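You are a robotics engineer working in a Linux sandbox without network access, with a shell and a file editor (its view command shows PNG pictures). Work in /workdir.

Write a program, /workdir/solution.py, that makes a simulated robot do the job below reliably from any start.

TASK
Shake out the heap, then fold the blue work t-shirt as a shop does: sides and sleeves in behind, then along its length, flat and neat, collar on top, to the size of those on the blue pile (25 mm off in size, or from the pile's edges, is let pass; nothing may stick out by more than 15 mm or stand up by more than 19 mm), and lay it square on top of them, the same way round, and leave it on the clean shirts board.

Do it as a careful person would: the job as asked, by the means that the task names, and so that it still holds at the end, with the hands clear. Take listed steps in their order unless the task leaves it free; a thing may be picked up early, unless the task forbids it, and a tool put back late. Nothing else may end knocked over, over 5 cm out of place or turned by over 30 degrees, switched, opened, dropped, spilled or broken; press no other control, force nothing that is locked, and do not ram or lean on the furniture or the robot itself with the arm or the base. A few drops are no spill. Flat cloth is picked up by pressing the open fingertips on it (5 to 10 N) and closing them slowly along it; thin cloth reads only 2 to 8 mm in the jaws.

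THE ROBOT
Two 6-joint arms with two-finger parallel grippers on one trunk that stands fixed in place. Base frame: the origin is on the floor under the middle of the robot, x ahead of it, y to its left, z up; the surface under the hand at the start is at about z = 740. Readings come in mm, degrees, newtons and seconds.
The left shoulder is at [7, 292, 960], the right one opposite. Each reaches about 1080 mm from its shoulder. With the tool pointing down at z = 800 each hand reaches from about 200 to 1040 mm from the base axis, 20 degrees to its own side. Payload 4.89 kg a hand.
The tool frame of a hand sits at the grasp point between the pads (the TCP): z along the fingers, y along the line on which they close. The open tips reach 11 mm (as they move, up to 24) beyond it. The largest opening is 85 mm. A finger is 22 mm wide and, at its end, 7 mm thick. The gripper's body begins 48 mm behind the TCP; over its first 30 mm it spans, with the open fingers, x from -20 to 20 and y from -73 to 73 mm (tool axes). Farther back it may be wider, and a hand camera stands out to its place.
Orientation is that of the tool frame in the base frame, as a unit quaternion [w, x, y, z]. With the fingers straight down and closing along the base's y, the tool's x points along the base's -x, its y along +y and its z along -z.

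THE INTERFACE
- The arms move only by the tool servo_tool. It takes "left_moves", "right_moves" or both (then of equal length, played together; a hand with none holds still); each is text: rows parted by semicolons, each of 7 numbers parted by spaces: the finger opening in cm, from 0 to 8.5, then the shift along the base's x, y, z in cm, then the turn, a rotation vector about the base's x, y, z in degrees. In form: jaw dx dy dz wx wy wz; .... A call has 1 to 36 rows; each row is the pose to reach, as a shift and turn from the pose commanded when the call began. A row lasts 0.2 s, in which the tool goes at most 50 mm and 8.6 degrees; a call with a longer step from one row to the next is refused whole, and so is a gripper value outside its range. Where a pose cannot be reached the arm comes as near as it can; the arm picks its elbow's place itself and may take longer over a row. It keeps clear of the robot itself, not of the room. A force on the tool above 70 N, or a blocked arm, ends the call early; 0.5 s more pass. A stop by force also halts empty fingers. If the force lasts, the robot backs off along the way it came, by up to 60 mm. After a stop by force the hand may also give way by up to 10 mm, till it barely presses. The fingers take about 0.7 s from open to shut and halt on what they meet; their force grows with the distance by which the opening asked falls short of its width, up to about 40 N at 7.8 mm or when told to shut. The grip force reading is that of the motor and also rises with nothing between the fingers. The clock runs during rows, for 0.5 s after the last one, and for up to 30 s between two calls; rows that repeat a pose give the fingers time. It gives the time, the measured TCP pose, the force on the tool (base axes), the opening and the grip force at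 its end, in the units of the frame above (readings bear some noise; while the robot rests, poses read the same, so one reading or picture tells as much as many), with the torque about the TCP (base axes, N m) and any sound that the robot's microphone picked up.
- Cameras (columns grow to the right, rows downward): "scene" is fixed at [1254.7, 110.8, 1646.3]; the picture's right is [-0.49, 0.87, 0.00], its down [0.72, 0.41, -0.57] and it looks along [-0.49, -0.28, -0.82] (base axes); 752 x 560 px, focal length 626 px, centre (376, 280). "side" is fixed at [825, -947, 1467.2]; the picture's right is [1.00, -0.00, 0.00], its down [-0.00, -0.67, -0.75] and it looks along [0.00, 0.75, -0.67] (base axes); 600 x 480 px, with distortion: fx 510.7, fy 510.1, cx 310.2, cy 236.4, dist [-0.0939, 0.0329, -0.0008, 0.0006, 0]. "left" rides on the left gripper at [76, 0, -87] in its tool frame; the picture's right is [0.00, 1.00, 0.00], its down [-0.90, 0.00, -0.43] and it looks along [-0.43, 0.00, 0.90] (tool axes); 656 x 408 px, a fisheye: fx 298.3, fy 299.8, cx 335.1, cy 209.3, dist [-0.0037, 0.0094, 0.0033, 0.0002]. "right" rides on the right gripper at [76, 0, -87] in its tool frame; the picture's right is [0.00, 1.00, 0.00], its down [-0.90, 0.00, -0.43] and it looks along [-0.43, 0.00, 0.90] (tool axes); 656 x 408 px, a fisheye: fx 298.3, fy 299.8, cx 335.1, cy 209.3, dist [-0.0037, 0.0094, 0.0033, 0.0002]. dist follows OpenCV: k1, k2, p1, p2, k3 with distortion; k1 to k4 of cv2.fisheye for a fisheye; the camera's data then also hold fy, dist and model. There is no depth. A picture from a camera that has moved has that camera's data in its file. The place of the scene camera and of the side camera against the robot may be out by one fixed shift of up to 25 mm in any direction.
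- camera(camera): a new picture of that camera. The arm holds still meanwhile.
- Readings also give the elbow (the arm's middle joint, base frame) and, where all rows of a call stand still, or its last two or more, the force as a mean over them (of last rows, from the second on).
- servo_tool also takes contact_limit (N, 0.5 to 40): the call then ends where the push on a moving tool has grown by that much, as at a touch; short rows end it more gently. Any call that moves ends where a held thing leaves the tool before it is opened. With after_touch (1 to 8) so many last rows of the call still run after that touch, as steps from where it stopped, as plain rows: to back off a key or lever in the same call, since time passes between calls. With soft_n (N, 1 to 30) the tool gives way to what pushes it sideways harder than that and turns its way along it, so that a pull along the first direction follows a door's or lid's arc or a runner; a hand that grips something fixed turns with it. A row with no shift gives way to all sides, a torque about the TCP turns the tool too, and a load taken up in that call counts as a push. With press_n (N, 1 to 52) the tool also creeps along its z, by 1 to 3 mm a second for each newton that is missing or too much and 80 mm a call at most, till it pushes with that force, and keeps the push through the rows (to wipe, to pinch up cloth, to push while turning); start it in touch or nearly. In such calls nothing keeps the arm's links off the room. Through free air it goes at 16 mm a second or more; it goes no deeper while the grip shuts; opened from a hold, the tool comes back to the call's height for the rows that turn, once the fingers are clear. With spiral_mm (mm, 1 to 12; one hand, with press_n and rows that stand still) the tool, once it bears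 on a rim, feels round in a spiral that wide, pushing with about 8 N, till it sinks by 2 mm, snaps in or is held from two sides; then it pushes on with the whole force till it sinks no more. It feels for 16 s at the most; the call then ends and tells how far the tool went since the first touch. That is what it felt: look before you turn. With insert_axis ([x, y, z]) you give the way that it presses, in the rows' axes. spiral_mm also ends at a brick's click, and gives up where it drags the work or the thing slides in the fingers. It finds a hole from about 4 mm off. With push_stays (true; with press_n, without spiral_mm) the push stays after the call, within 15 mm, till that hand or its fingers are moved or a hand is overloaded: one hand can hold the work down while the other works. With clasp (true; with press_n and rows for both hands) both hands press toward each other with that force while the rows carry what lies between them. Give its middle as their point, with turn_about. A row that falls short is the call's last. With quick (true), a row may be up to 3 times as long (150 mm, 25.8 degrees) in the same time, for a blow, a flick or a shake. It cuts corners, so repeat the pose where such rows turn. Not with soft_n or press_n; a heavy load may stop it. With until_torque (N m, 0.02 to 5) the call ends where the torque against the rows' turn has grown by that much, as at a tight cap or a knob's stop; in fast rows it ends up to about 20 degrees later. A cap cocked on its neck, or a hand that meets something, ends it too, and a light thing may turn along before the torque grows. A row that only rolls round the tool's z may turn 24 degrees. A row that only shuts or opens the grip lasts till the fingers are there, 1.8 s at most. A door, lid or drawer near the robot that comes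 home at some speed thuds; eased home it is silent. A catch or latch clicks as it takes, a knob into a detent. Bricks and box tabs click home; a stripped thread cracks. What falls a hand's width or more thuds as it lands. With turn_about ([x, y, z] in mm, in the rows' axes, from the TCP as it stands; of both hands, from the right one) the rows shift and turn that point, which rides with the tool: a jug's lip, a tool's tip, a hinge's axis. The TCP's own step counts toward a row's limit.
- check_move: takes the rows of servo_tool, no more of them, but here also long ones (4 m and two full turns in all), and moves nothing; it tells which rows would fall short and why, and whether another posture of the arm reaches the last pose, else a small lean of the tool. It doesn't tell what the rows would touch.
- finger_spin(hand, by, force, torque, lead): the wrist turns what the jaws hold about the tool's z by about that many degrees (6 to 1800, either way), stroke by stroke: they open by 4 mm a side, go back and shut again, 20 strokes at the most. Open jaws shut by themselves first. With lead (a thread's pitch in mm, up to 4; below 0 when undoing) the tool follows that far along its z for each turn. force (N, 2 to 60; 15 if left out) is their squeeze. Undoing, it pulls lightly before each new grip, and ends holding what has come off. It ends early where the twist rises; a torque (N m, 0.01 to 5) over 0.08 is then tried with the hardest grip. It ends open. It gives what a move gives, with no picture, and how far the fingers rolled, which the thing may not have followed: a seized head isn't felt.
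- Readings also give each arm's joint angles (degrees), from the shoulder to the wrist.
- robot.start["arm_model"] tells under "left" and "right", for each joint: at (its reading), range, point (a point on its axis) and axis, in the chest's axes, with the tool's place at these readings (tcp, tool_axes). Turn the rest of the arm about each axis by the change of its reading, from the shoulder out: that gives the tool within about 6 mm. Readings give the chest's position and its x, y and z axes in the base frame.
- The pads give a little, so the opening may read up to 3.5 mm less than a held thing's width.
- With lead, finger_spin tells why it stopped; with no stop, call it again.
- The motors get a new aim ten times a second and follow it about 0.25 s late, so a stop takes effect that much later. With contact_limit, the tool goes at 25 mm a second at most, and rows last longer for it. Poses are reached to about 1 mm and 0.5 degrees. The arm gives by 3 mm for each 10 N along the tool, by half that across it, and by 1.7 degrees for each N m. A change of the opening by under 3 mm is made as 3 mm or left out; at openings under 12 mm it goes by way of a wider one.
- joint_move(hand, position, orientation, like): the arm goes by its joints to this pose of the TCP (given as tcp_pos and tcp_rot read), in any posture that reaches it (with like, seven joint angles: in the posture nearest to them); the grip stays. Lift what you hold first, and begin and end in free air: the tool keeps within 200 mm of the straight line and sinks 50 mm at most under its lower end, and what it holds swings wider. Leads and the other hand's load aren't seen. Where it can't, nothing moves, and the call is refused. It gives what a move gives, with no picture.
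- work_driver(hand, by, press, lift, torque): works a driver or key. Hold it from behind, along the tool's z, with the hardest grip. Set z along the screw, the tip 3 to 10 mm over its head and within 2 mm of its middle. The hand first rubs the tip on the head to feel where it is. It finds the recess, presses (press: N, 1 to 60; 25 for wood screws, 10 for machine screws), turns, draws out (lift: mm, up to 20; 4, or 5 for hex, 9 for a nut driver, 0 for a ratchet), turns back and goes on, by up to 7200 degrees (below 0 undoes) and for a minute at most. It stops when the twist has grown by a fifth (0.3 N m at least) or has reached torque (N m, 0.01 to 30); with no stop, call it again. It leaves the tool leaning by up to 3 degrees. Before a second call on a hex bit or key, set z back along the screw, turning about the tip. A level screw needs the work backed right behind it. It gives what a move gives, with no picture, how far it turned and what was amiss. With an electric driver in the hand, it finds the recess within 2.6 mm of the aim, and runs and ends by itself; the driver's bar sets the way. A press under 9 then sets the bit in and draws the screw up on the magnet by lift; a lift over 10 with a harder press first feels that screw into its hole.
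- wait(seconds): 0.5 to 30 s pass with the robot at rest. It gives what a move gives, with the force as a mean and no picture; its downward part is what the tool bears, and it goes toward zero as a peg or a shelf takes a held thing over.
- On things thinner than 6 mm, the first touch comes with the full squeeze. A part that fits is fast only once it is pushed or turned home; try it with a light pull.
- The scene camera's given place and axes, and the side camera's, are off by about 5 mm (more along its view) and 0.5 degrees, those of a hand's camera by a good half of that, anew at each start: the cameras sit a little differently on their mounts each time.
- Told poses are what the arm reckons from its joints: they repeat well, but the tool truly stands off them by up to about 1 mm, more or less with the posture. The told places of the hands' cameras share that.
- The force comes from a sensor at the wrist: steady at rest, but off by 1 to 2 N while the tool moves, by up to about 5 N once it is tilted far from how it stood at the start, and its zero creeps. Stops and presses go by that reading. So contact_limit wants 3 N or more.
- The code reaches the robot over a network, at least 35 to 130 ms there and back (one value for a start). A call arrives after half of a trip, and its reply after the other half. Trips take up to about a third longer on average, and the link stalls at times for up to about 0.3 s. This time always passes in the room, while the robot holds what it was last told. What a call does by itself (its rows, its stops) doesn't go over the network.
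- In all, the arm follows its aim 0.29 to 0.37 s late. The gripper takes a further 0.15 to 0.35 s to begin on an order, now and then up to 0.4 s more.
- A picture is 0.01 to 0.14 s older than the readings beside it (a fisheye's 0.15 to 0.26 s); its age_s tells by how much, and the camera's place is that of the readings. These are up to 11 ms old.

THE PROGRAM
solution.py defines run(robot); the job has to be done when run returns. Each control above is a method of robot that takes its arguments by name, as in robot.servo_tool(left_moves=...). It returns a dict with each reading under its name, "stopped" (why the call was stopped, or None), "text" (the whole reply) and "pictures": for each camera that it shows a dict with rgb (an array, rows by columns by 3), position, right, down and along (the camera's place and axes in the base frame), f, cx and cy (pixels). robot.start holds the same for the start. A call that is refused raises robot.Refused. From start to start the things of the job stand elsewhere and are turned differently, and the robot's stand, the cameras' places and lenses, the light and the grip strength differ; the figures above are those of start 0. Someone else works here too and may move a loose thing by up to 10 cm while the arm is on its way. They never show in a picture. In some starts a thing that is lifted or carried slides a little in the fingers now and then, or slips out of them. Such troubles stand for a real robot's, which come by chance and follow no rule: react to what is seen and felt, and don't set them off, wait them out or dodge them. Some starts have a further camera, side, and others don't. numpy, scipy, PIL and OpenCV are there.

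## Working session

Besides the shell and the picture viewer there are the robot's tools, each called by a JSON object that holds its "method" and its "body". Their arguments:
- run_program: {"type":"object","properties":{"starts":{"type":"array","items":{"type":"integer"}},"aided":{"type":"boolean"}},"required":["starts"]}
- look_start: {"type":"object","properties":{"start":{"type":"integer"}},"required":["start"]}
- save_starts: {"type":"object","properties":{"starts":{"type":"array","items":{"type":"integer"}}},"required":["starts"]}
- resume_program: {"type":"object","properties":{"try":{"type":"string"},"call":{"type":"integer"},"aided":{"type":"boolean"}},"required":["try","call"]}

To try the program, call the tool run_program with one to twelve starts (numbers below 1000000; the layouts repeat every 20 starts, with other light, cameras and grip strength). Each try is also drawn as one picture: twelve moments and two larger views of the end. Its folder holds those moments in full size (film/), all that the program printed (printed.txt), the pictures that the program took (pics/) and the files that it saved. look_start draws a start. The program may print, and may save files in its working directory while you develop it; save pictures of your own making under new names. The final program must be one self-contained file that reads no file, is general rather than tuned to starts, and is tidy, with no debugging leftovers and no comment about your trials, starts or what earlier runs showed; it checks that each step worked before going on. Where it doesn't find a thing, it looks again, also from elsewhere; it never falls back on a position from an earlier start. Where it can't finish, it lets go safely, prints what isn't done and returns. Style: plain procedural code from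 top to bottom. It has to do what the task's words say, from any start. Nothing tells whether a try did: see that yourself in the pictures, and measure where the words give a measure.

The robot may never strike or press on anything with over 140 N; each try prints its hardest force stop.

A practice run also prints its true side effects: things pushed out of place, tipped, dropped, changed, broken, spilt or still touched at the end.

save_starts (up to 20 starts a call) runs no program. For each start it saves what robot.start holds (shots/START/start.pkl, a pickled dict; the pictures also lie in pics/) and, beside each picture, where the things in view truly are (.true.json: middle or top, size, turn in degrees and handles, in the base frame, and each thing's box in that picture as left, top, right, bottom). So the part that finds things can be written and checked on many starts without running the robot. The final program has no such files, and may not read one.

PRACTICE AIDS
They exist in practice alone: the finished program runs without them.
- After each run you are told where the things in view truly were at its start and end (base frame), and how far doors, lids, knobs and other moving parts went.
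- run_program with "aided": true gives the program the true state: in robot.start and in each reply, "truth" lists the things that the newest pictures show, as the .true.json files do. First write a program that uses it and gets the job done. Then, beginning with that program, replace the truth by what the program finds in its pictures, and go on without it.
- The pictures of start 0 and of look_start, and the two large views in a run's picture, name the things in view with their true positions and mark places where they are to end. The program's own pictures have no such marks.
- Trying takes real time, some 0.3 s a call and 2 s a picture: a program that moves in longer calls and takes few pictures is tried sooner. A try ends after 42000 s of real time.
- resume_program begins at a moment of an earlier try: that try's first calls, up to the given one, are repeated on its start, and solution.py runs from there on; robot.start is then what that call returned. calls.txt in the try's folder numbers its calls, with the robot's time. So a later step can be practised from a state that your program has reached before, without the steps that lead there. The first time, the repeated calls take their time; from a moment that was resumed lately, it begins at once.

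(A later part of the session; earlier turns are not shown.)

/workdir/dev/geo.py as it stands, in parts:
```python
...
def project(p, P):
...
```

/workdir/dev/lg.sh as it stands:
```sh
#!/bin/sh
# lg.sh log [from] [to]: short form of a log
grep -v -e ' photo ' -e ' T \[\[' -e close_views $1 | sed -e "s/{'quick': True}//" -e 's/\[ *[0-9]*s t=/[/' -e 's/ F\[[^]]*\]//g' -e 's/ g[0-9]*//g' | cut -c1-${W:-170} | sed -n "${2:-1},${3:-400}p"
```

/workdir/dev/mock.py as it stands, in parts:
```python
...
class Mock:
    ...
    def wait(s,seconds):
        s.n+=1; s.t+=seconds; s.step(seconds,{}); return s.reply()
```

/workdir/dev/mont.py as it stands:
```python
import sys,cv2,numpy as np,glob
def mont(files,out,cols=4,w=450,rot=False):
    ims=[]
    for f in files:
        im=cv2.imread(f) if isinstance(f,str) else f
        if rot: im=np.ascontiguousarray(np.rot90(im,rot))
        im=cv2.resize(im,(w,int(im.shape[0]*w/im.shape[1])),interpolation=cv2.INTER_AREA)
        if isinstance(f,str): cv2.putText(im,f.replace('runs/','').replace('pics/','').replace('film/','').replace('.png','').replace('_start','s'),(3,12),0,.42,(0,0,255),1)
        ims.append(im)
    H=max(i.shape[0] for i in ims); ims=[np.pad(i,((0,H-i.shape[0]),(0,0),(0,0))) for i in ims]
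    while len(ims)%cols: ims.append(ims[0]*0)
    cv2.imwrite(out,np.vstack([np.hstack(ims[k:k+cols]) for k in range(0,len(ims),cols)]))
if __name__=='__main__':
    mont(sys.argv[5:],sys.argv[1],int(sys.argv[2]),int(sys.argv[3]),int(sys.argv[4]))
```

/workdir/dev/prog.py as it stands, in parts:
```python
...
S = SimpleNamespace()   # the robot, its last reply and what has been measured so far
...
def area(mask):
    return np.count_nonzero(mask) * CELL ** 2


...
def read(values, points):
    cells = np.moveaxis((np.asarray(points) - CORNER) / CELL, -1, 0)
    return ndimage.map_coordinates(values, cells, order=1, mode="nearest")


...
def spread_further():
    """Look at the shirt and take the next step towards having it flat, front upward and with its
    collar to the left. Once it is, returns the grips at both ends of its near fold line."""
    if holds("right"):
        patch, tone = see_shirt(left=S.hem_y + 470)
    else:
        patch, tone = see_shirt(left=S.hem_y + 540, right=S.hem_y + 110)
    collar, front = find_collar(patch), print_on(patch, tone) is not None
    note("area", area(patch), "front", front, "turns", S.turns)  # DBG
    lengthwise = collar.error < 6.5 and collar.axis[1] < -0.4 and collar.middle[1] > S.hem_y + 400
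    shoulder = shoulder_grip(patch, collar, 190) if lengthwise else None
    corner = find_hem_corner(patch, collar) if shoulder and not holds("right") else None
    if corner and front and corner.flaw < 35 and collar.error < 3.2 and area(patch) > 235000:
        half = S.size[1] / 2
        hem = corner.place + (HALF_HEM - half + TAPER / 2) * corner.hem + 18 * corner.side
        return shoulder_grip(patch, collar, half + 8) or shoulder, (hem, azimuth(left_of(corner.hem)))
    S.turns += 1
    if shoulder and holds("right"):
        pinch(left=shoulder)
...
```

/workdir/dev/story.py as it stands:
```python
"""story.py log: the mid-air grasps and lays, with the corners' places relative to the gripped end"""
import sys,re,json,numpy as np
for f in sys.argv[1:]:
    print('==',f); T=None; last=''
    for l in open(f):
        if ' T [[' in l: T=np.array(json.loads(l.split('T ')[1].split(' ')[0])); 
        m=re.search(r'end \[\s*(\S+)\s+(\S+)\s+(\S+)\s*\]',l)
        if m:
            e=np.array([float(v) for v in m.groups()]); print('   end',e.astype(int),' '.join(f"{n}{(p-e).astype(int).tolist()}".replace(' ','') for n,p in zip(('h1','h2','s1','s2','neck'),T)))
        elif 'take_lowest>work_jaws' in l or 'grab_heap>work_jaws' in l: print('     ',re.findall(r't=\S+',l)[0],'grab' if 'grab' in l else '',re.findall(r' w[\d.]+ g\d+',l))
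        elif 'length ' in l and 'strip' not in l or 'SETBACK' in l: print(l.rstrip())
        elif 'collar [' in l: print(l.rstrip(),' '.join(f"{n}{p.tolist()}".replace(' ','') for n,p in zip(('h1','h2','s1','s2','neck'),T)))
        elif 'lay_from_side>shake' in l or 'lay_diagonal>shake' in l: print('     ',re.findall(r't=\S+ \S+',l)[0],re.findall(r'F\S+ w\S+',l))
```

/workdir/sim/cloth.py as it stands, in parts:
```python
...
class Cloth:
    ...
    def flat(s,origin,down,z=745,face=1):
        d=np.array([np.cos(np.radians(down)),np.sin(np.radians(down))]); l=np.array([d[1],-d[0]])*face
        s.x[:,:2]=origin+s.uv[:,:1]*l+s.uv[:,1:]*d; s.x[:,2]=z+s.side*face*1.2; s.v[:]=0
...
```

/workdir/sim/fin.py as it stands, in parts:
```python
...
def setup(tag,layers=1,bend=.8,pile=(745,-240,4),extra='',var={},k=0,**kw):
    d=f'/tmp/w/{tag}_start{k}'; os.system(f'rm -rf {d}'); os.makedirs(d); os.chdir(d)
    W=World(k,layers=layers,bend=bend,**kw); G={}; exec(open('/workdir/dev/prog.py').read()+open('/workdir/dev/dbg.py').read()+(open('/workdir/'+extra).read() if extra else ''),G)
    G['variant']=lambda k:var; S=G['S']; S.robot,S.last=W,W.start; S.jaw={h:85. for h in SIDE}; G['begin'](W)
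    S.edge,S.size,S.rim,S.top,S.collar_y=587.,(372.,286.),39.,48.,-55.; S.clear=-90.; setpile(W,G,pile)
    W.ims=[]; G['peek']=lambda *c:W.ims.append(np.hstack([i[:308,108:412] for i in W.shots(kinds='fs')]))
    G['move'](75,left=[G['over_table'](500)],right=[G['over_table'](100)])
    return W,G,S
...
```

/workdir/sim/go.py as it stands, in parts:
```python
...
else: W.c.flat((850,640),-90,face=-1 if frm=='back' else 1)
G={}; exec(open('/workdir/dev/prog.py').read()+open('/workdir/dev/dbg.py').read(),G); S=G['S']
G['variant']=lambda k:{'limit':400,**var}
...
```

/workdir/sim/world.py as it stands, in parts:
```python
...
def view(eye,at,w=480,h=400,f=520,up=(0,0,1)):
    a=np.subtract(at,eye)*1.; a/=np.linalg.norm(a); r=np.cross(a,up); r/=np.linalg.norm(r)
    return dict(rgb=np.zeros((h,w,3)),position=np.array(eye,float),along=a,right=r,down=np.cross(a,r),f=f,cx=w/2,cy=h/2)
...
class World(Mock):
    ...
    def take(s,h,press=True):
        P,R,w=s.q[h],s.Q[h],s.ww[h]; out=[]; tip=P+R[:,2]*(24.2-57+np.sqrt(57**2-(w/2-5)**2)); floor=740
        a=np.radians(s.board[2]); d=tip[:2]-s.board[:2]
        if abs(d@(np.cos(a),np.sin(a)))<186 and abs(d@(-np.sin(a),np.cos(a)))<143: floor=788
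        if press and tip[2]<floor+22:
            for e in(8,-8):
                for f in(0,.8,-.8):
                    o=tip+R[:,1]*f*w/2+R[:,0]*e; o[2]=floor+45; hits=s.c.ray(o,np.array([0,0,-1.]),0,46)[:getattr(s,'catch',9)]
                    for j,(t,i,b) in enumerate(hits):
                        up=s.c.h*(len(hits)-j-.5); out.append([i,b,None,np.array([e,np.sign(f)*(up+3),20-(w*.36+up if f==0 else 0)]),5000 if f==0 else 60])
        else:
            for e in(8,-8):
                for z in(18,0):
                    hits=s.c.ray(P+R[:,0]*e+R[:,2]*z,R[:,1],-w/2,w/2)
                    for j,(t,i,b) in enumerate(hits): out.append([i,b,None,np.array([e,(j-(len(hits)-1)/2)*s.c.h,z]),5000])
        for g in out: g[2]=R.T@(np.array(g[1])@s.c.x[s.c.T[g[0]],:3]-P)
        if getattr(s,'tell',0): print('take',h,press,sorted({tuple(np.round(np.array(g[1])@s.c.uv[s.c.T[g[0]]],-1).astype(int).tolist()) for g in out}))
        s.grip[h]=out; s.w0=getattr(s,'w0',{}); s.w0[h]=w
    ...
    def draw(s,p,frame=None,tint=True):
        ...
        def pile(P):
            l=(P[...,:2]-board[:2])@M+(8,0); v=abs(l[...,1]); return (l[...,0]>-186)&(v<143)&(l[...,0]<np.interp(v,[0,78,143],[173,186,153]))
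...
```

View /workdir/v/p.png

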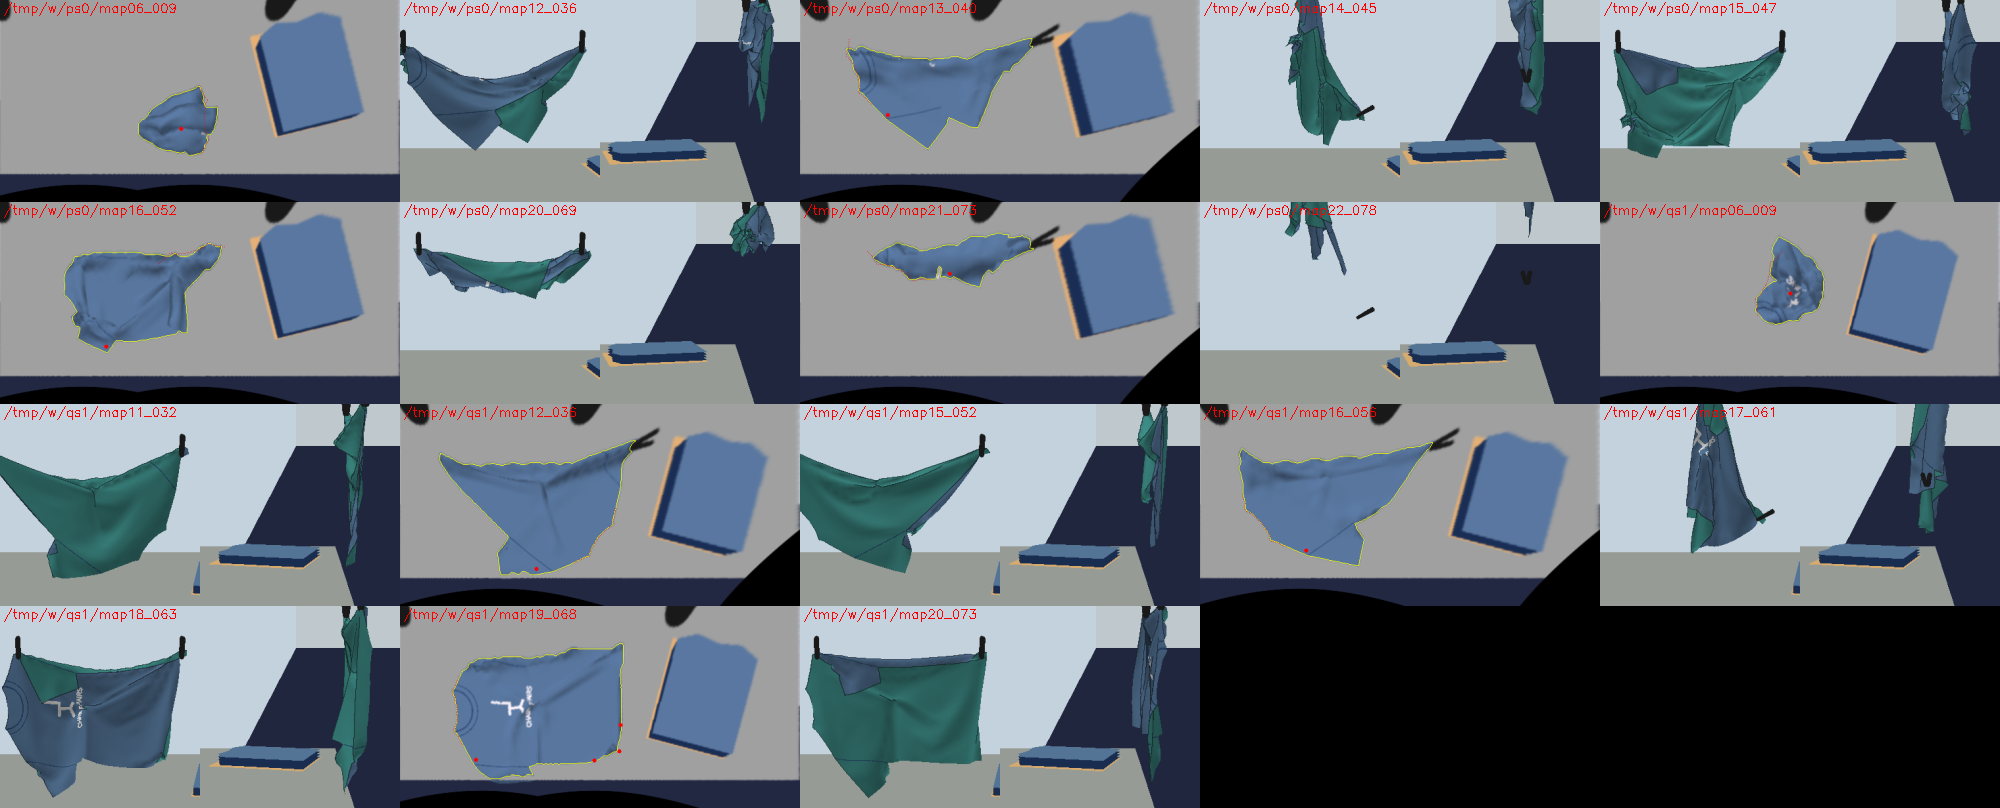

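```bash
cd /workdir; python3 - <<'E'
import re
s=open('dev/prog.py').read()
s=s.replace('''    lengthwise = collar.error < 6.5 and collar.axis[1] < -0.4 and collar.middle[1] > S.hem_y + 400
''','''    lengthwise = (area(patch) > 110000 and collar.error < 6.5 and collar.axis[1] < -0.4
                  and collar.middle[1] > S.hem_y + 400)
''')
open('dev/prog.py','w').write(s)
s=open('sim/world.py').read()
s=s.replace("if press and tip[2]<floor+22:","if press and tip[2]<floor+32:")
open('sim/world.py','w').write(s)
s=open('dev/story.py').read()
s=s.replace("'lay_from_side>shake' in l or 'lay_diagonal>shake' in l","'lay_down>shake' in l")
open('dev/story.py','w').write(s)
E
(TAG=p timeout 500 python3 -u sim/go.py 3 e flat "dict(limit=42,miss=1)" > /tmp/p.txt 2>&1 &  TAG=q timeout 500 python3 -u sim/go.py 5 a flat "dict(limit=175,redo=1,pats=0)" > /tmp/q.txt 2>&1; wait); cat /tmp/p.txt /tmp/q.txt;  sh dev/lg.sh /tmp/w/p_start3/log.txt 8 | cut -c1-150; sh dev/lg.sh /tmp/w/q_start5/log.txt 55 | cut -c1-150
```

```text
Another try: the collar does not lie flat.
WARN call 24 of 4 rows {('right', 'reach'): (820, 3)} {'right': [573.0, 195.0, 1268.0]}
t 43 board [ 909. -339.   16.] along -179.0 307.0 across 393.0 1091.0 top 774.0 real 141
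clasp gaps [17.0, 15.0]
clasp gaps [19.0, 13.0]
WARN call 51 of 12 rows {('right', 'arms1-4'): (18, 8)} {'left': [874.0, 317.0, 768.0], 'right': [636.0, 346.0, 769.0]}
WARN call 54 of 24 rows {('right', 'arms1-4'): (20, 0)} {'left': [767.0, -348.0, 833.0], 'right': [550.0, -331.0, 837.0]}
Another try: the shirt does not lie flat.
clasp gaps [31.7, 24.3]
clasp gaps [28.3, 27.7]
WARN call 102 of 4 rows {('left', 'reach'): (834, 3)} {'left': [645.0, 122.0, 1351.0]}
t 175 board [ 899. -349.   14.] along -237.0 -57.0 across 321.0 972.0 top 1359.0 real 259
  7 [8.1] spread_further>see_shirt>move  l:[605,450,440,0,20,0] w85.0 r:[605,20,440,0,20,0] w85.0
      collar [851. 580. -90.] error 0.63
      area 332631.25 front True turns 0
      hem corner [ 615. -108.] [ 615. -108.] hem 0 side 90 from collar 727 flaw 0
      span 616
 10 [10.4] p2>pinch>move  l:[697,523,3,-90,0,0] w36.0 r:[721,-89,1,90,0,0] w54.0
 11 [13.1] p2>pinch>work_jaws {'press_n': 7} l:[697,523,3,-90,0,0] w3.0 r:[721,-89,1,90,0,0] w3.0
 12 [14.6] take_fold_line>p2>pinch  l:[697,523,6,-90,0,0] w3.0 r:[721,-89,4,90,0,0] w3.0
 13 [16.1] tf2>take_fold_line>move  l:[697,523,6,-90,0,0] w3.0 r:[721,-89,74,90,0,0] w3.0
      under 0.17 [0.   0.   0.   0.26]
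 15 [20.4] fold_lengthwise>fold_sides>move  l:[741,698,538,-98,10,4] w3.0 r:[610,90,521,82,8,7] w3.0
 16 [26.3] fold_lengthwise>fold_sides>move  l:[674,708,16,-98,45,-6] w3.0 r:[611,90,16,82,45,-6] w3.0
 17 [27.6] fold_lengthwise>fold_sides>let_go  l:[642,712,48,-98,45,-6] w24.0 r:[580,95,48,82,45,-6] w24.0
 18 [29.7] measure_strip>see_shirt>move  l:[605,585,440,0,20,0] w85.0 r:[605,195,440,0,20,0] w85.0
      collar [ 823.  732. -100.] error 5.02
      SETBACK the collar does not lie flat
 21 [31.0] fold_lengthwise>put_down>let_go  l:[581,585,506,0,20,0] w85.0 r:[605,195,440,0,20,0] w85.0
 22 [32.5] fold_lengthwise>put_down>move  l:[605,560,440,0,20,0] w85.0 r:[605,195,440,0,20,0] w85.0
 23 [33.8] fold_lengthwise>put_down>let_go  l:[605,560,440,0,20,0] w85.0 r:[581,195,506,0,20,0] w85.0
 24 [36.5] fold_lengthwise>put_down>move  l:[605,560,440,0,20,0] w85.0 r:[605,-440,440,0,20,0] w85.0
 25 [38.8] spread_further>see_shirt>move  l:[605,450,440,0,20,0] w85.0 r:[605,20,440,0,20,0] w85.0
      collar [824. 734. -99.] error 3.89
      area 189062.5 front True turns 0
      hem corner [590.  92.] [588.  93.] hem -11 side 84 from collar 683 flaw 22
 28 [41.3] spread_further>pinch>move  l:[677,700,3,-99,0,0] w36.0 r:[612,108,3,90,0,0] w36.0
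 29 [43.4] spread_further>pinch>work_jaws {'press_n': 7} l:[677,700,3,-99,0,0] w3.0 r:[612,108,3,90,0,0] w3.0
      time limit
      end 18:25:55 cpu 119.4
 64 [95.9] check_stack>over_pile>move  l:[605,400,440,0,20,0] w85.0 r:[673,-146,400,90,0,0] w85.0
      pile 50 [ 676.1 -157.3] 82.5 398 319 [ 672.6631  -193.31242]
      beyond [ 2. 30.] print None
      SETBACK the shirt does not lie flat
 66 [98.2] stack_shirt>pinch>move  l:[605,400,440,0,20,0] w85.0 r:[685,-216,71,-7,0,0] w36.0
 67 [100.3] stack_shirt>pinch>work_jaws {'press_n': 7} l:[605,400,440,0,20,0] w85.0 r:[685,-216,71,-7,0,0] w3.0
 68 [101.8] stack_shirt>pinch  l:[605,400,440,0,20,0] w85.0 r:[685,-216,74,-7,0,0] w3.0
 69 [103.1] stack_shirt>put_down>let_go  l:[581,400,506,0,20,0] w85.0 r:[685,-216,74,-7,0,0] w3.0
 70 [104.6] stack_shirt>put_down>move  l:[605,560,440,0,20,0] w85.0 r:[685,-216,74,-7,0,0] w3.0
 71 [109.9] stack_shirt>put_down>move  l:[605,560,440,0,20,0] w85.0 r:[805,230,120,45,15,13] w3.0
 72 [111.2] stack_shirt>put_down>let_go  l:[605,560,440,0,20,0] w85.0 r:[788,215,186,45,15,13] w85.0
 73 [113.7] stack_shirt>put_down>move  l:[605,560,440,0,20,0] w85.0 r:[605,-240,440,0,20,0] w85.0
      shift [ 693. -156.   83.] [ 793. -236.   60.] 1 52 {'left': 4.4921875, 'right': 0.0}
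 74 [116.2] bring_board>shift_board>move  l:[672,91,60,-97,1,-12] w0.0 r:[611,-373,60,83,1,8] w0.0
 75 [117.1] bring_board>shift_board {'contact_limit': 8} l:[672,91,3,-97,1,-12] w0.0 r:[611,-373,3,83,1,8] w0.0
 76 [120.4] bring_board>shift_board {'press_n': 13, 'clasp': True} l:[672,91,3,-97,1,-12] w0.0 r:[611,-373,3,83,1,8] w0.0
 77 [122.9] bring_board>shift_board {'turn_about': [81.6355118784511, 220.59570617324843, 0.0]} l:[853,-28,3,-120,-4,-11] w0.0 r:[647,-385,3,60,4,7] w
 78 [124.6] bring_board>shift_board>move  l:[870,2,173,-120,-1,-13] w0.0 r:[630,-414,173,60,4,7] w0.0
      shift [ 793. -236.   60.] [ 895. -350.   14.] 0 61 {'left': 6.6484375, 'right': 0.0}
 79 [126.7] bring_board>shift_board>move  l:[603,-188,61,-30,14,-4] w0.0 r:[930,-377,60,150,-7,4] w0.0
 80 [127.6] bring_board>shift_board {'contact_limit': 8} l:[603,-188,3,-30,14,-4] w0.0 r:[930,-377,3,150,-7,4] w0.0
 81 [130.9] bring_board>shift_board {'press_n': 13, 'clasp': True} l:[603,-188,3,-30,14,-4] w0.0 r:[930,-377,3,150,-7,4] w0.0
 82 [134.6] bring_board>shift_board {'turn_about': [-139.85948774767496, 142.43692934045868, 0.0]} l:[804,-208,3,-76,7,-13] w0.0 r:[883,-520,3,104,-2,
 83 [136.3] bring_board>shift_board>move  l:[795,-175,173,-76,7,-13] w0.0 r:[891,-553,173,104,-2,8] w0.0
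 84 [139.2] spread_further>see_shirt>move  l:[605,450,440,0,20,0] w85.0 r:[605,20,440,0,20,0] w85.0
      collar [896. 215. 167.] error 9.82
      area 39162.5 front True turns 0
 87 [141.9] shake_out>grab_heap>move  l:[792,255,75,-13,0,0] w40.0 r:[605,-500,440,0,20,0] w85.0
 88 [143.4] shake_out>grab_heap>work_jaws  l:[792,255,75,-13,0,0] w3.0 r:[605,-500,440,0,20,0] w85.0
 89 [144.7] spread_further>shake_out>move  l:[792,255,295,-13,0,0] w3.0 r:[605,-500,440,0,20,0] w85.0
 90 [146.8] shake_out>take_lowest>move  l:[645,100,730,-45,28,-15] w3.0 r:[690,-170,310,48,60,67] w85.0
 91 [148.5] shake_out>take_lowest>shake  l:[645,100,730,-45,28,-15] w3.0 r:[690,-170,310,48,60,67] w85.0
 92 [150.0] shake_out>take_lowest>move  l:[645,100,730,-45,28,-15] w3.0 r:[690,-100,310,48,60,67] w85.0
 94 [151.5] shake_out>take_lowest>move  l:[645,100,730,-45,28,-15] w3.0 r:[690,-100,391,48,60,67] w85.0
 96 [153.0] shake_out>take_lowest>move  l:[645,100,730,-45,28,-15] w3.0 r:[528,0,413,35,74,52] w85.0
      end [ 675.  135. 1102.] share 1.1
 98 [154.7] shake_out>take_lowest>move  l:[645,100,730,-45,28,-15] w3.0 r:[691,146,384,35,74,52] w85.0
 99 [156.2] shake_out>take_lowest>work_jaws  l:[645,100,730,-45,28,-15] w3.0 r:[691,146,384,35,74,52] w3.0
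      length 352
100 [158.7] shake_out>hand_over>move  l:[645,122,517,-60,0,0] w3.0 r:[645,-100,640,45,15,8] w3.0
101 [160.0] shake_out>hand_over>let_go  l:[645,122,587,-60,0,0] w85.0 r:[645,-100,640,45,15,8] w3.0
102 [161.7] shake_out>take_lowest>move  l:[690,170,240,-48,60,-67] w85.0 r:[645,-100,930,45,59,32] w3.0
103 [163.4] shake_out>take_lowest>shake  l:[690,170,240,-48,60,-67] w85.0 r:[645,-100,930,45,59,32] w3.0
104 [165.3] shake_out>take_lowest>move  l:[690,100,240,-48,60,-67] w85.0 r:[645,-100,930,45,59,32] w3.0
106 [167.0] shake_out>take_lowest>move  l:[508,-2,291,-35,74,-52] w85.0 r:[645,-100,930,45,59,32] w3.0
      end [ 648. -115.  987.] share 1.03
108 [168.7] shake_out>take_lowest>move  l:[665,-126,269,-35,74,-52] w85.0 r:[645,-100,930,45,59,32] w3.0
109 [170.2] shake_out>take_lowest>work_jaws  l:[665,-126,269,-35,74,-52] w3.0 r:[645,-100,930,45,59,32] w3.0
      length 662
110 [173.5] spread_further>lay_down>move  l:[585,547,590,-90,0,0] w3.0 r:[585,-90,590,90,2,1] w3.0
111 [175.2] spread_further>lay_down>shake  l:[585,547,590,-90,0,0] w3.0 r:[585,-90,590,90,2,1] w3.0
      time limit
      end 18:27:53 cpu 234.0
```

```bash
cd /workdir; cat > /tmp/u.py <<'E'
import sys; sys.path.insert(0,'/workdir/sim'); from fin import *; from cfg import CFG
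catch=int(sys.argv[1]); W,G,S=setup('u%d'%catch,**{k:v for k,v in CFG['e'].items()}); W.c.flat((850,580),-90); W.still=0; W.wait(.5); W.catch=catch; W.tell=1
place=np.array([721.,-90]); G['pinch'](right=(place,90,54)); low=G['here']('right'); ims=[]
for up in (40,70,110):
    G['move'](rest=3,right=[G['changed'](low,up*G['Z'])]); p=G['photo']('right'); im=W.draw(p)[:,:,::-1].copy()
    al,ac=np.mgrid[-8:15:4,-5:26:5]; P=place+al[...,None]*G['heading'](90)-ac[...,None]*G['left_of'](G['heading'](90)); uv,ok=project(p,np.c_[P.reshape(-1,2),np.full(al.size,740.)])
    for q in uv: cv2.circle(im,tuple(int(v) for v in q),1,(0,0,255),-1)
    ims+=[im,W.draw(view((721,-700,900),(721,-90,770),f=900,w=656,h=408))[:,:,::-1].copy()]
mont(ims,f'/workdir/v/u{catch}.png',6,330)
E
(python3 /tmp/u.py 1 & python3 /tmp/u.py 9; wait); python3 dev/mont.py v/u.png 1 1980 0 v/u1.png v/u9.png
```

```text
take right True [(110, 660), (110, 680), (130, 660), (160, 660)]
take right True [(110, 660), (110, 680), (130, 660), (150, 660), (160, 660)]
```

View /workdir/v/u.png

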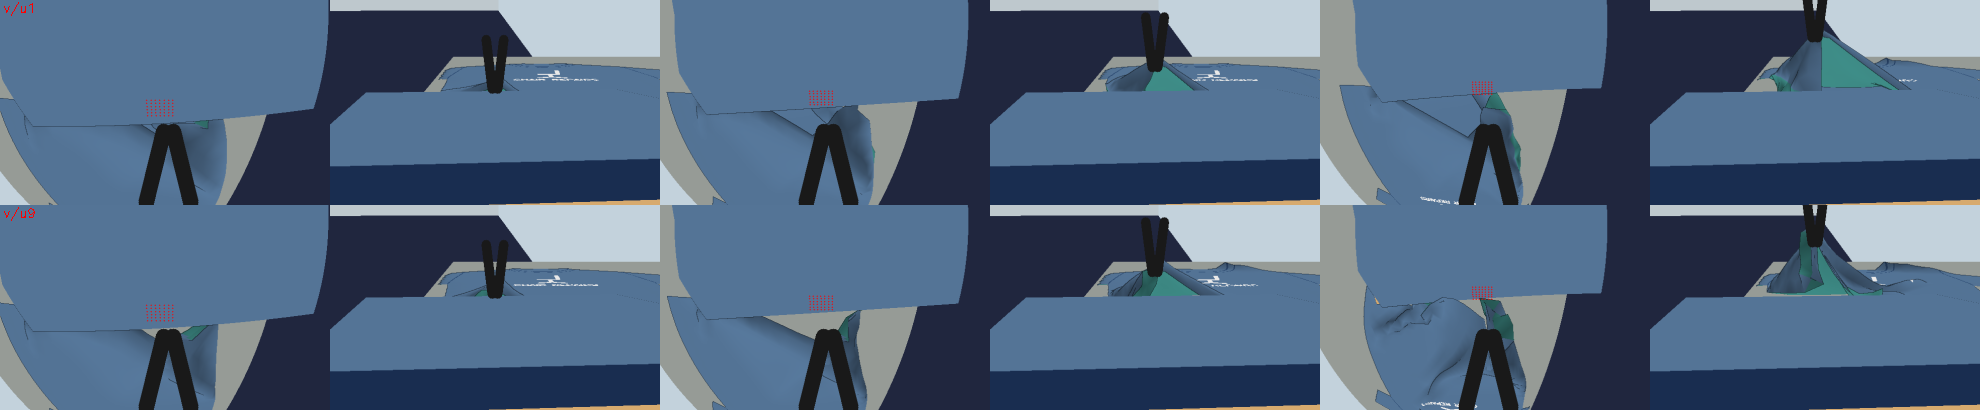

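```bash
cd /workdir; sed -i "s/setup('u%d'%catch,/setup('u%d'%catch,pile=(900,-400,0),/; s/view((721,-700,900),(721,-90,770),f=900/view((721,-300,850),(721,-90,770),f=400/" /tmp/u.py; (python3 /tmp/u.py 1 & python3 /tmp/u.py 9; wait); python3 dev/mont.py v/u.png 1 1980 0 v/u1.png v/u9.png
```

```text
take right True [(110, 660), (110, 680), (130, 660), (130, 680), (150, 660), (150, 680)]
take right True [(110, 660), (110, 680), (130, 660), (130, 680), (150, 660), (150, 680)]
```

View /workdir/v/u.png

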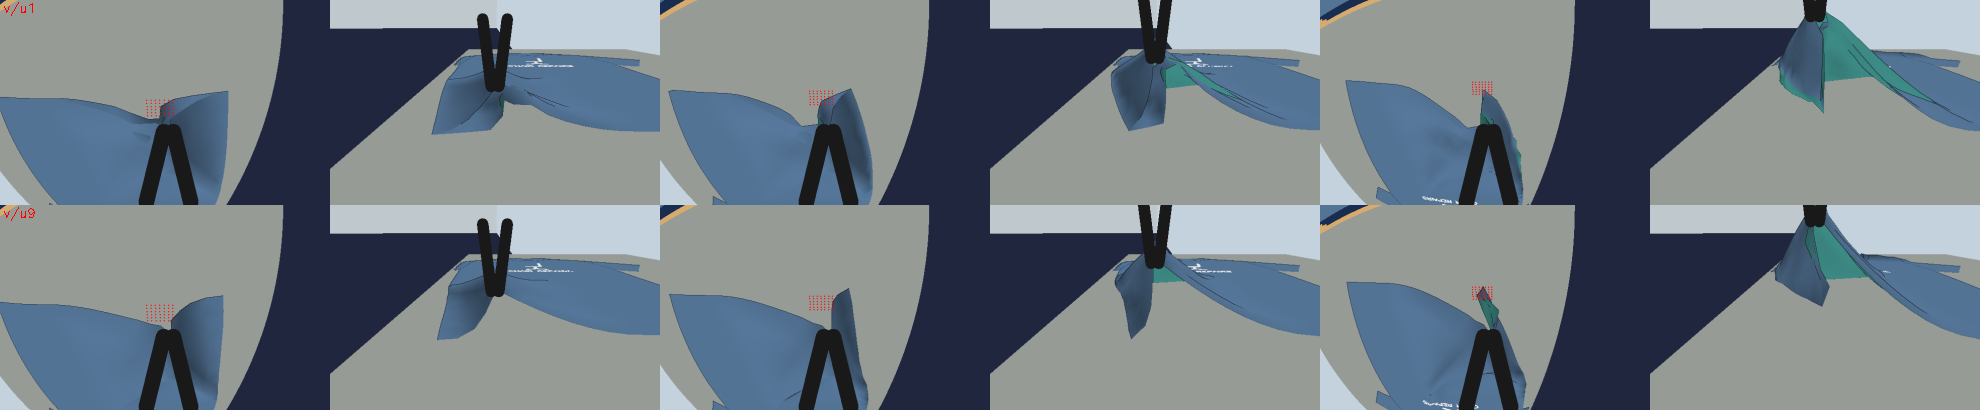

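```bash
cd /workdir; cat /tmp/s1.py | head -30; grep -n "def measure_pile" -A22 dev/prog_013.py; ls runs/013_start220/pics | head -12; head -12 runs/013_start220/log.txt | cut -c1-200
```

```text
import sys; sys.path.insert(0,'/workdir/dev'); from stereo import *
R={220:((688.5,-174.9),82,(203,205,207,209)),221:((708.9,-171.5),83.9,(189,191,193,195)),223:((695,-175),82,(146,148,150,152)),224:((708.6,-177),83,(153,155,157,159)),231:((675,-179),81,(146,148,150,152)),2231:((695,-175),82,(175,177,179,181))}
ims=[]
for s,(m,y,n) in R.items():
    G,al,ac=frame(np.array(m),y); H,q,rgb=sweep([f'/workdir/runs/013_start{str(s)[:3]}/pics/{k}_right.png' for k in n],G); np.savez(f'/tmp/h{s}.npz',H=H,q=q,rgb=rgb)
    tab=(q>.4)&(rgb.min(2)>130)&(np.ptp(rgb,axis=2)<25)&(H<15); inn=(abs(al)[:,None]<170)&(abs(ac)<125)&(q>.3)
    print(s,'table',np.median(H[tab]).round(1),'shirt pct',np.percentile(H[inn],[5,25,50,75,95,99]).round(1)); ims.append(picture(H,q,rgb,al,ac,45,95,text=str(s)))
mont(ims,'/workdir/v/a.png',2,900)
522:def measure_pile(patch):
523-    """Measure the pile from two places above it, which also gives its height."""
524-    S.pile = box_of(patch, 0)
525-    S.pile.middle = S.pile.middle - (20, 0)
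526-    pictures = [over_pile(back) for back in (190, 50)]
527-    S.rim = 40.0
528-    for _ in range(2):
529-        a, b = (pile_from_above(picture, S.rim).middle for picture in pictures)
530-        baseline = (pictures[1]["position"] - pictures[0]["position"])[:2]
531-        distance = pictures[0]["position"][2] - TABLE - S.rim
532-        slip = (a - b) @ baseline / (baseline @ baseline)
533-        S.rim += distance * slip / (1 + slip)
534-    S.pile, S.top = pile_from_above(pictures[1], S.rim), S.rim + 12
535-    S.size = S.pile.length, S.pile.width
536-    S.clear = S.pile.middle[1] + np.abs(heading(S.pile.yaw)) @ BOARD / 2 + 14
537-    S.hem_y = max(-90.0, S.clear + 30)
538-    note("edge", S.edge, "top", S.top, "clear", S.clear)  # DBG
539-
540-
541-# ---------------------------------------------------------------- shaking out
542-
543-def grab_heap():
544-    """Take a handful from the middle of the heap with the right hand, deeper at each try."""
000_left.json
000_left.png
000_right.json
000_right.png
000_scene.json
000_scene.png
000_side.json
000_side.png
002_right.json
002_right.png
004_right.json
004_right.png
      013_start220 {'real': 10440.0, 'wide': 70, 'stages': 1, 'pat': 1} 14:42:12
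  1 [    3s t=2.1] survey>move {'quick': True} l:[560,480,440,0,20,0] F[0.8,0.0,-0.4] w85.3 g0 r:[560,-150,460,0,18,0] F[-0.5,0.6,1.0] w85.3 g0
  2 photo right
         T [[917,45,743],[813,19,742],[904,162,752],[892,-22,741],[714,69,744]] 0.12 884.0
  3 [    9s t=4.3] measure_pile>over_pile>move {'quick': True} l:[560,480,440,0,20,0] F[1.2,0.6,-0.3] w85.3 g0 r:[789,-390,400,90,0,0] F[0.1,0.2,0.6] w85.3 g0
  4 photo right
         T [[917,45,743],[813,19,742],[904,162,752],[892,-22,741],[714,69,744]] 0.12 884.0
  5 [   13s t=5.8] measure_pile>over_pile>move {'quick': True} l:[560,480,440,0,20,0] F[0.4,0.5,-0.4] w85.3 g0 r:[900,-389,400,90,10,0] F[-0.4,0.8,0.5] w85.3 g0
  6 photo right
         T [[917,45,743],[813,19,742],[904,162,752],[892,-22,741],[714,69,744]] 0.12 884.0
      pile 40.0 [ 935.4 -384.7] 16.8 361 280
      pile 40.0 [ 938.6 -384. ] 16.8 364 279
```

```bash
cd /workdir; cat > /tmp/mp.py <<'E'
import sys,json,glob,os,re,time,numpy as np,cv2
sys.path.insert(0,'/workdir/dev')
G={}; exec(open('/workdir/dev/prog.py').read(),G); S=G['S']
for n in('note','show','mark','chart','glance'): G[n]=lambda *a,**k:None
def load(f):
    p=json.load(open(f[:-4]+'.json')); p['rgb']=cv2.imread(f)[:,:,::-1].copy(); p['position']=np.array(p['position']); return p
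if __name__=='__main__':
  for d in sorted(glob.glob('/workdir/runs/01[23]_*')):
    P=[load(f'{d}/pics/00{k}_right.png') for k in(2,4,6)]; tone=G['colours'](P[0]); S.edge=G['find_edge'](tone); patch,_=G['pile_and_rest'](tone,S.edge+3)
    it=iter(P[1:]); G['over_pile']=lambda b:next(it); sure=[]; G['chart']=lambda H:sure.append((round(1-np.isnan(H).mean(),2),np.nanpercentile(H,[10,50,90]).round().tolist())); t=time.process_time()
    try: G['measure_pile'](patch); print(d[-12:],S.pile.middle.round(1),round(S.pile.yaw,1),np.round(S.size),S.rim,S.top,sure,S.pile.print is not None and ((S.pile.print-S.pile.middle)@G['heading'](S.pile.yaw)).round(),round(time.process_time()-t,1))
    except G['Setback'] as e: print(d[-12:],e,sure)
E
python3 /tmp/mp.py
```

```text
Traceback (most recent call last):
  File "/tmp/mp.py", line 9, in <module>
    P=[load(f'{d}/pics/00{k}_right.png') for k in(2,4,6)]; tone=G['colours'](P[0]); S.edge=G['find_edge'](tone); patch,_=G['pile_and_rest'](tone,S.edge+3)
       ~~~~^^^^^^^^^^^^^^^^^^^^^^^^^^^^^
  File "/tmp/mp.py", line 6, in load
    p=json.load(open(f[:-4]+'.json')); p['rgb']=cv2.imread(f)[:,:,::-1].copy(); p['position']=np.array(p['position']); return p
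                ~~~~^^^^^^^^^^^^^^^^
FileNotFoundError: [Errno 2] No such file or directory: '/workdir/runs/012_start200/pics/006_right.json'
```

```bash
cd /workdir; sed -i "s/01\[23\]_/013_/" /tmp/mp.py; python3 /tmp/mp.py; for d in runs/013_*; do python3 - "$d" <<'E'
import sys,json,glob
d=sys.argv[1]
for f in sorted(glob.glob(d+'/pics/006*.true.json'))[:1]:
    for t in json.load(open(f))['things']:
        if 'pile' in t['name'] or 'board' in t['name']: print(d[-3:],{k:v for k,v in t.items() if k not in('box',)})
E
done | head -8
```

```text
Traceback (most recent call last):
  File "/tmp/mp.py", line 9, in <module>
    P=[load(f'{d}/pics/00{k}_right.png') for k in(2,4,6)]; tone=G['colours'](P[0]); S.edge=G['find_edge'](tone); patch,_=G['pile_and_rest'](tone,S.edge+3)
       ~~~~^^^^^^^^^^^^^^^^^^^^^^^^^^^^^
  File "/tmp/mp.py", line 6, in load
    p=json.load(open(f[:-4]+'.json')); p['rgb']=cv2.imread(f)[:,:,::-1].copy(); p['position']=np.array(p['position']); return p
                ~~~~^^^^^^^^^^^^^^^^
FileNotFoundError: [Errno 2] No such file or directory: '/workdir/runs/013_start220/pics/006_right.json'
```

```bash
cd /workdir; ls runs/013_start220 runs/013_start220/pics | tr '\n' ' ' | cut -c1-2500; echo; ls runs/013_start221/pics | head -24 | tr '\n' ' '; cat dev/stereo.py | head -20; df -h /workdir | tail -1
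```

```text
runs/013_start220: calls.txt film film.png log.txt map01_002.png map02_006.png map03_006.png map04_006.png map05_006.png map06_006.png map07_009.png map12_039.png map15_060.png map19_083.png map20_094.png map21_105.png map22_116.png map23_129.png map24_136.png map25_143.png map26_148.png map27_216.png pics printed.txt solution.py tip08_016.png tip09_018.png tip10_027.png tip11_029.png tip13_048.png tip14_050.png tip16_069.png tip17_071.png tip18_073.png  runs/013_start220/pics: 000_left.json 000_left.png 000_right.json 000_right.png 000_scene.json 000_scene.png 000_side.json 000_side.png 002_right.json 002_right.png 004_right.json 004_right.png 007_right.json 007_right.png 009_left.json 009_left.png 010_right.json 010_right.png 019_left.json 019_left.png 022_left.json 022_left.png 024_left.json 024_left.png 034_right.json 034_right.png 036_right.json 036_right.png 039_right.json 039_right.png 045_scene.json 045_scene.png 050_left.json 050_left.png 063_right.json 063_right.png 065_right.json 065_right.png 068_right.json 068_right.png 073_scene.json 073_scene.png 078_left.json 078_left.png 090_right.json 090_right.png 092_right.json 092_right.png 094_right.json 094_right.png 096_right.json 096_right.png 101_scene.json 101_scene.png 106_left.json 106_left.png 113_scene.json 113_scene.png 118_left.json 118_left.png 119_right.json 119_right.png 126_scene.json 126_scene.png 130_left.json 130_left.png 131_right.json 131_right.png 138_scene.json 138_scene.png 139_side.json 139_side.png 143_left.json 143_left.png 144_right.json 144_right.png 147_scene.json 147_scene.png 148_side.json 148_side.png 150_left.json 150_left.png 152_left.json 152_left.png 154_left.json 154_left.png 156_left.json 156_left.png 158_right.json 158_right.png 166_right.json 166_right.png 174_right.json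 174_right.png 180_right.json 180_right.png 184_left.json 184_left.png 185_right.json 185_right.png 187_scene.json 187_scene.png 188_side.json 188_side.png 190_scene.json 190_scene.png 191_side.json 191_side.png 193_scene.json 193_scene.png 194_side.json 194_side.png 195_scene.json 195_scene.png 196_side.json 196_side.png 200_scene.json 200_scene.png 201_side.json 201_side.png 203_right.json 203_right.png 205_right.json 205_right.png 207_right.json 207_right.png 209_right.json 209_right.png 213_right.json 213_right.png 218_right.json 218_right.png 222_right.json 222_right.png 226_right.json 226_right.png 228_scene.json 228_scene.png 229_side.json 229_side.png 231_right.json 231_right.png 233_righ

000_left.json 000_left.png 000_right.json 000_right.png 000_scene.json 000_scene.png 000_side.json 000_side.png 002_right.json 002_right.png 004_right.json 004_right.png 007_right.json 007_right.png 009_left.json 009_left.png 010_right.json 010_right.png 020_left.json 020_left.png 022_left.json 022_left.png 024_left.json 024_left.png """stereo.py: dense height maps from the close views of a run"""
import sys,glob,re; sys.path.insert(0,'/workdir/dev'); from geo import *; from mont import mont
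C=1.5
def frame(mid,yaw,L=500,W=400):
    a=np.radians(yaw); u=np.array([np.cos(a),np.sin(a)]); v=np.array([-u[1],u[0]])
    al=np.arange(L/2,-L/2,-C); ac=np.arange(W/2,-W/2,-C); return mid+al[:,None,None]*u+ac[None,:,None]*v,al,ac
def warp(p,G,h,im):
    uv,ok=project(p,np.dstack([G,np.broadcast_to(740.+h,G.shape[:2])])); ok&=(uv[...,0]>2)&(uv[...,0]<653)&(uv[...,1]>2)&(uv[...,1]<405)
    u=uv.astype(np.float32); ok&=cv2.remap(p['free'],u[...,0],u[...,1],cv2.INTER_NEAREST)>0
    return cv2.remap(im,u[...,0],u[...,1],cv2.INTER_CUBIC),ok
def sweep(files,G,hs=np.arange(-6,112,1.5),win=3.):
    P=[loadpic(f) for f in files]
    for p in P:
        g=np.log(p['rgb'].astype(np.float32).mean(2)+8); p['g']=cv2.GaussianBlur(g,(0,0),.7)-cv2.GaussianBlur(g,(0,0),3)
        p['g']=np.tanh(p['g']/.03).astype(np.float32)
        r=p['rgb'].astype(int); dark=np.uint8((np.ptp(r,axis=2)<25)&(r.max(2)<120)); dark[:225]=0; p['free']=1-cv2.dilate(cv2.morphologyEx(dark,cv2.MORPH_OPEN,np.ones((5,5))),np.ones((9,9)))
    cost=[]
    for h in hs:
        Wp=[warp(p,G,h,p['g']) for p in P]; s=0; n=0; b=lambda x:cv2.GaussianBlur(x,(0,0),win)
        for i in range(len(P)):
/dev/vda        252G  2.9G   79G   4% /
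```

```bash
cd /workdir; sed -i "s|P=\[load(f'{d}/pics/00{k}_right.png') for k in(2,4,6)\]|P=[load(f) for f in sorted(glob.glob(d+'/pics/*_right.png'))[1:4]]|" /tmp/mp.py; python3 /tmp/mp.py; sed -n 1,14p runs/013_start220/calls.txt | cut -c1-150
```

```text
013_start220 [ 940.8 -380.7] 16.9 [378. 291.] 21.0 27.0 [(np.float64(0.99), [18.0, 28.0, 38.0]), (np.float64(0.83), [-12.0, 44.0, 108.0])] -69.0 0.4
013_start221 [ 887.2 -361.5] -13.1 [371. 286.] 29.0 35.0 [(np.float64(1.0), [32.0, 36.0, 40.0]), (np.float64(0.94), [-8.0, 38.0, 98.0])] -65.0 0.4
013_start222 [ 894.6 -379.3] 16.9 [376. 290.] 23.0 29.0 [(np.float64(1.0), [26.0, 30.0, 36.0]), (np.float64(0.96), [2.0, 60.0, 116.0])] -67.0 0.4
013_start223 [ 901.8 -339.3] 17.8 [368. 285.] 39.0 45.0 [(np.float64(1.0), [40.0, 46.0, 48.0]), (np.float64(1.0), [-10.0, 34.0, 112.0])] -69.0 0.4
013_start224 [ 935.2 -383.7] 14.0 [373. 287.] 33.0 39.0 [(np.float64(1.0), [36.0, 40.0, 44.0]), (np.float64(1.0), [-4.0, 22.0, 108.0])] -68.0 0.4
013_start225 [ 893.1 -350.9] 16.2 [370. 285.] 25.0 31.0 [(np.float64(0.99), [26.0, 32.0, 40.0]), (np.float64(0.89), [-14.0, 32.0, 92.0])] -74.0 0.4
013_start226 [ 914.3 -350.6] 11.4 [376. 290.] 19.0 25.0 [(np.float64(1.0), [22.0, 26.0, 32.0]), (np.float64(0.86), [-18.0, 40.0, 104.0])] -71.0 0.4
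013_start228 [ 855.  -425.7] 12.1 [371. 286.] 35.0 53.0 [(np.float64(1.0), [36.0, 42.0, 48.0]), (np.float64(1.0), [-6.0, -2.0, 106.0])] -75.0 0.4
013_start229 [ 914.3 -436.6] -10.0 [376. 290.] 27.0 47.0 [(np.float64(0.96), [30.0, 34.0, 40.0]), (np.float64(0.7), [-14.0, -4.0, 114.0])] -71.0 0.4
013_start230 [ 916.1 -327.1] 5.7 [373. 284.] 35.0 41.0 [(np.float64(1.0), [38.0, 42.0, 46.0]), (np.float64(1.0), [-12.0, 22.0, 110.0])] -73.0 0.4
013_start231 [ 850.8 -338.6] 3.1 [369. 283.] 37.0 43.0 [(np.float64(1.0), [40.0, 44.0, 48.0]), (np.float64(0.99), [-8.0, 24.0, 112.0])] -73.0 0.4
013_start232 [ 920.4 -447.5] 11.1 [371. 287.] 37.0 43.0 [(np.float64(1.0), [40.0, 44.0, 48.0]), (np.float64(0.86), [-2.0, 66.0, 118.0])] -71.0 0.4
1 2.1 s servo_tool
2 2.2 s camera
3 4.3 s servo_tool
4 4.3 s camera
5 5.8 s servo_tool
6 5.9 s camera
7 8.7 s servo_tool
8 8.8 s camera
9 8.8 s camera
10 11.2 s servo_tool
11 14.6 s servo_tool
12 16.1 s servo_tool
13 18.5 s servo_tool
14 21.4 s servo_tool
```

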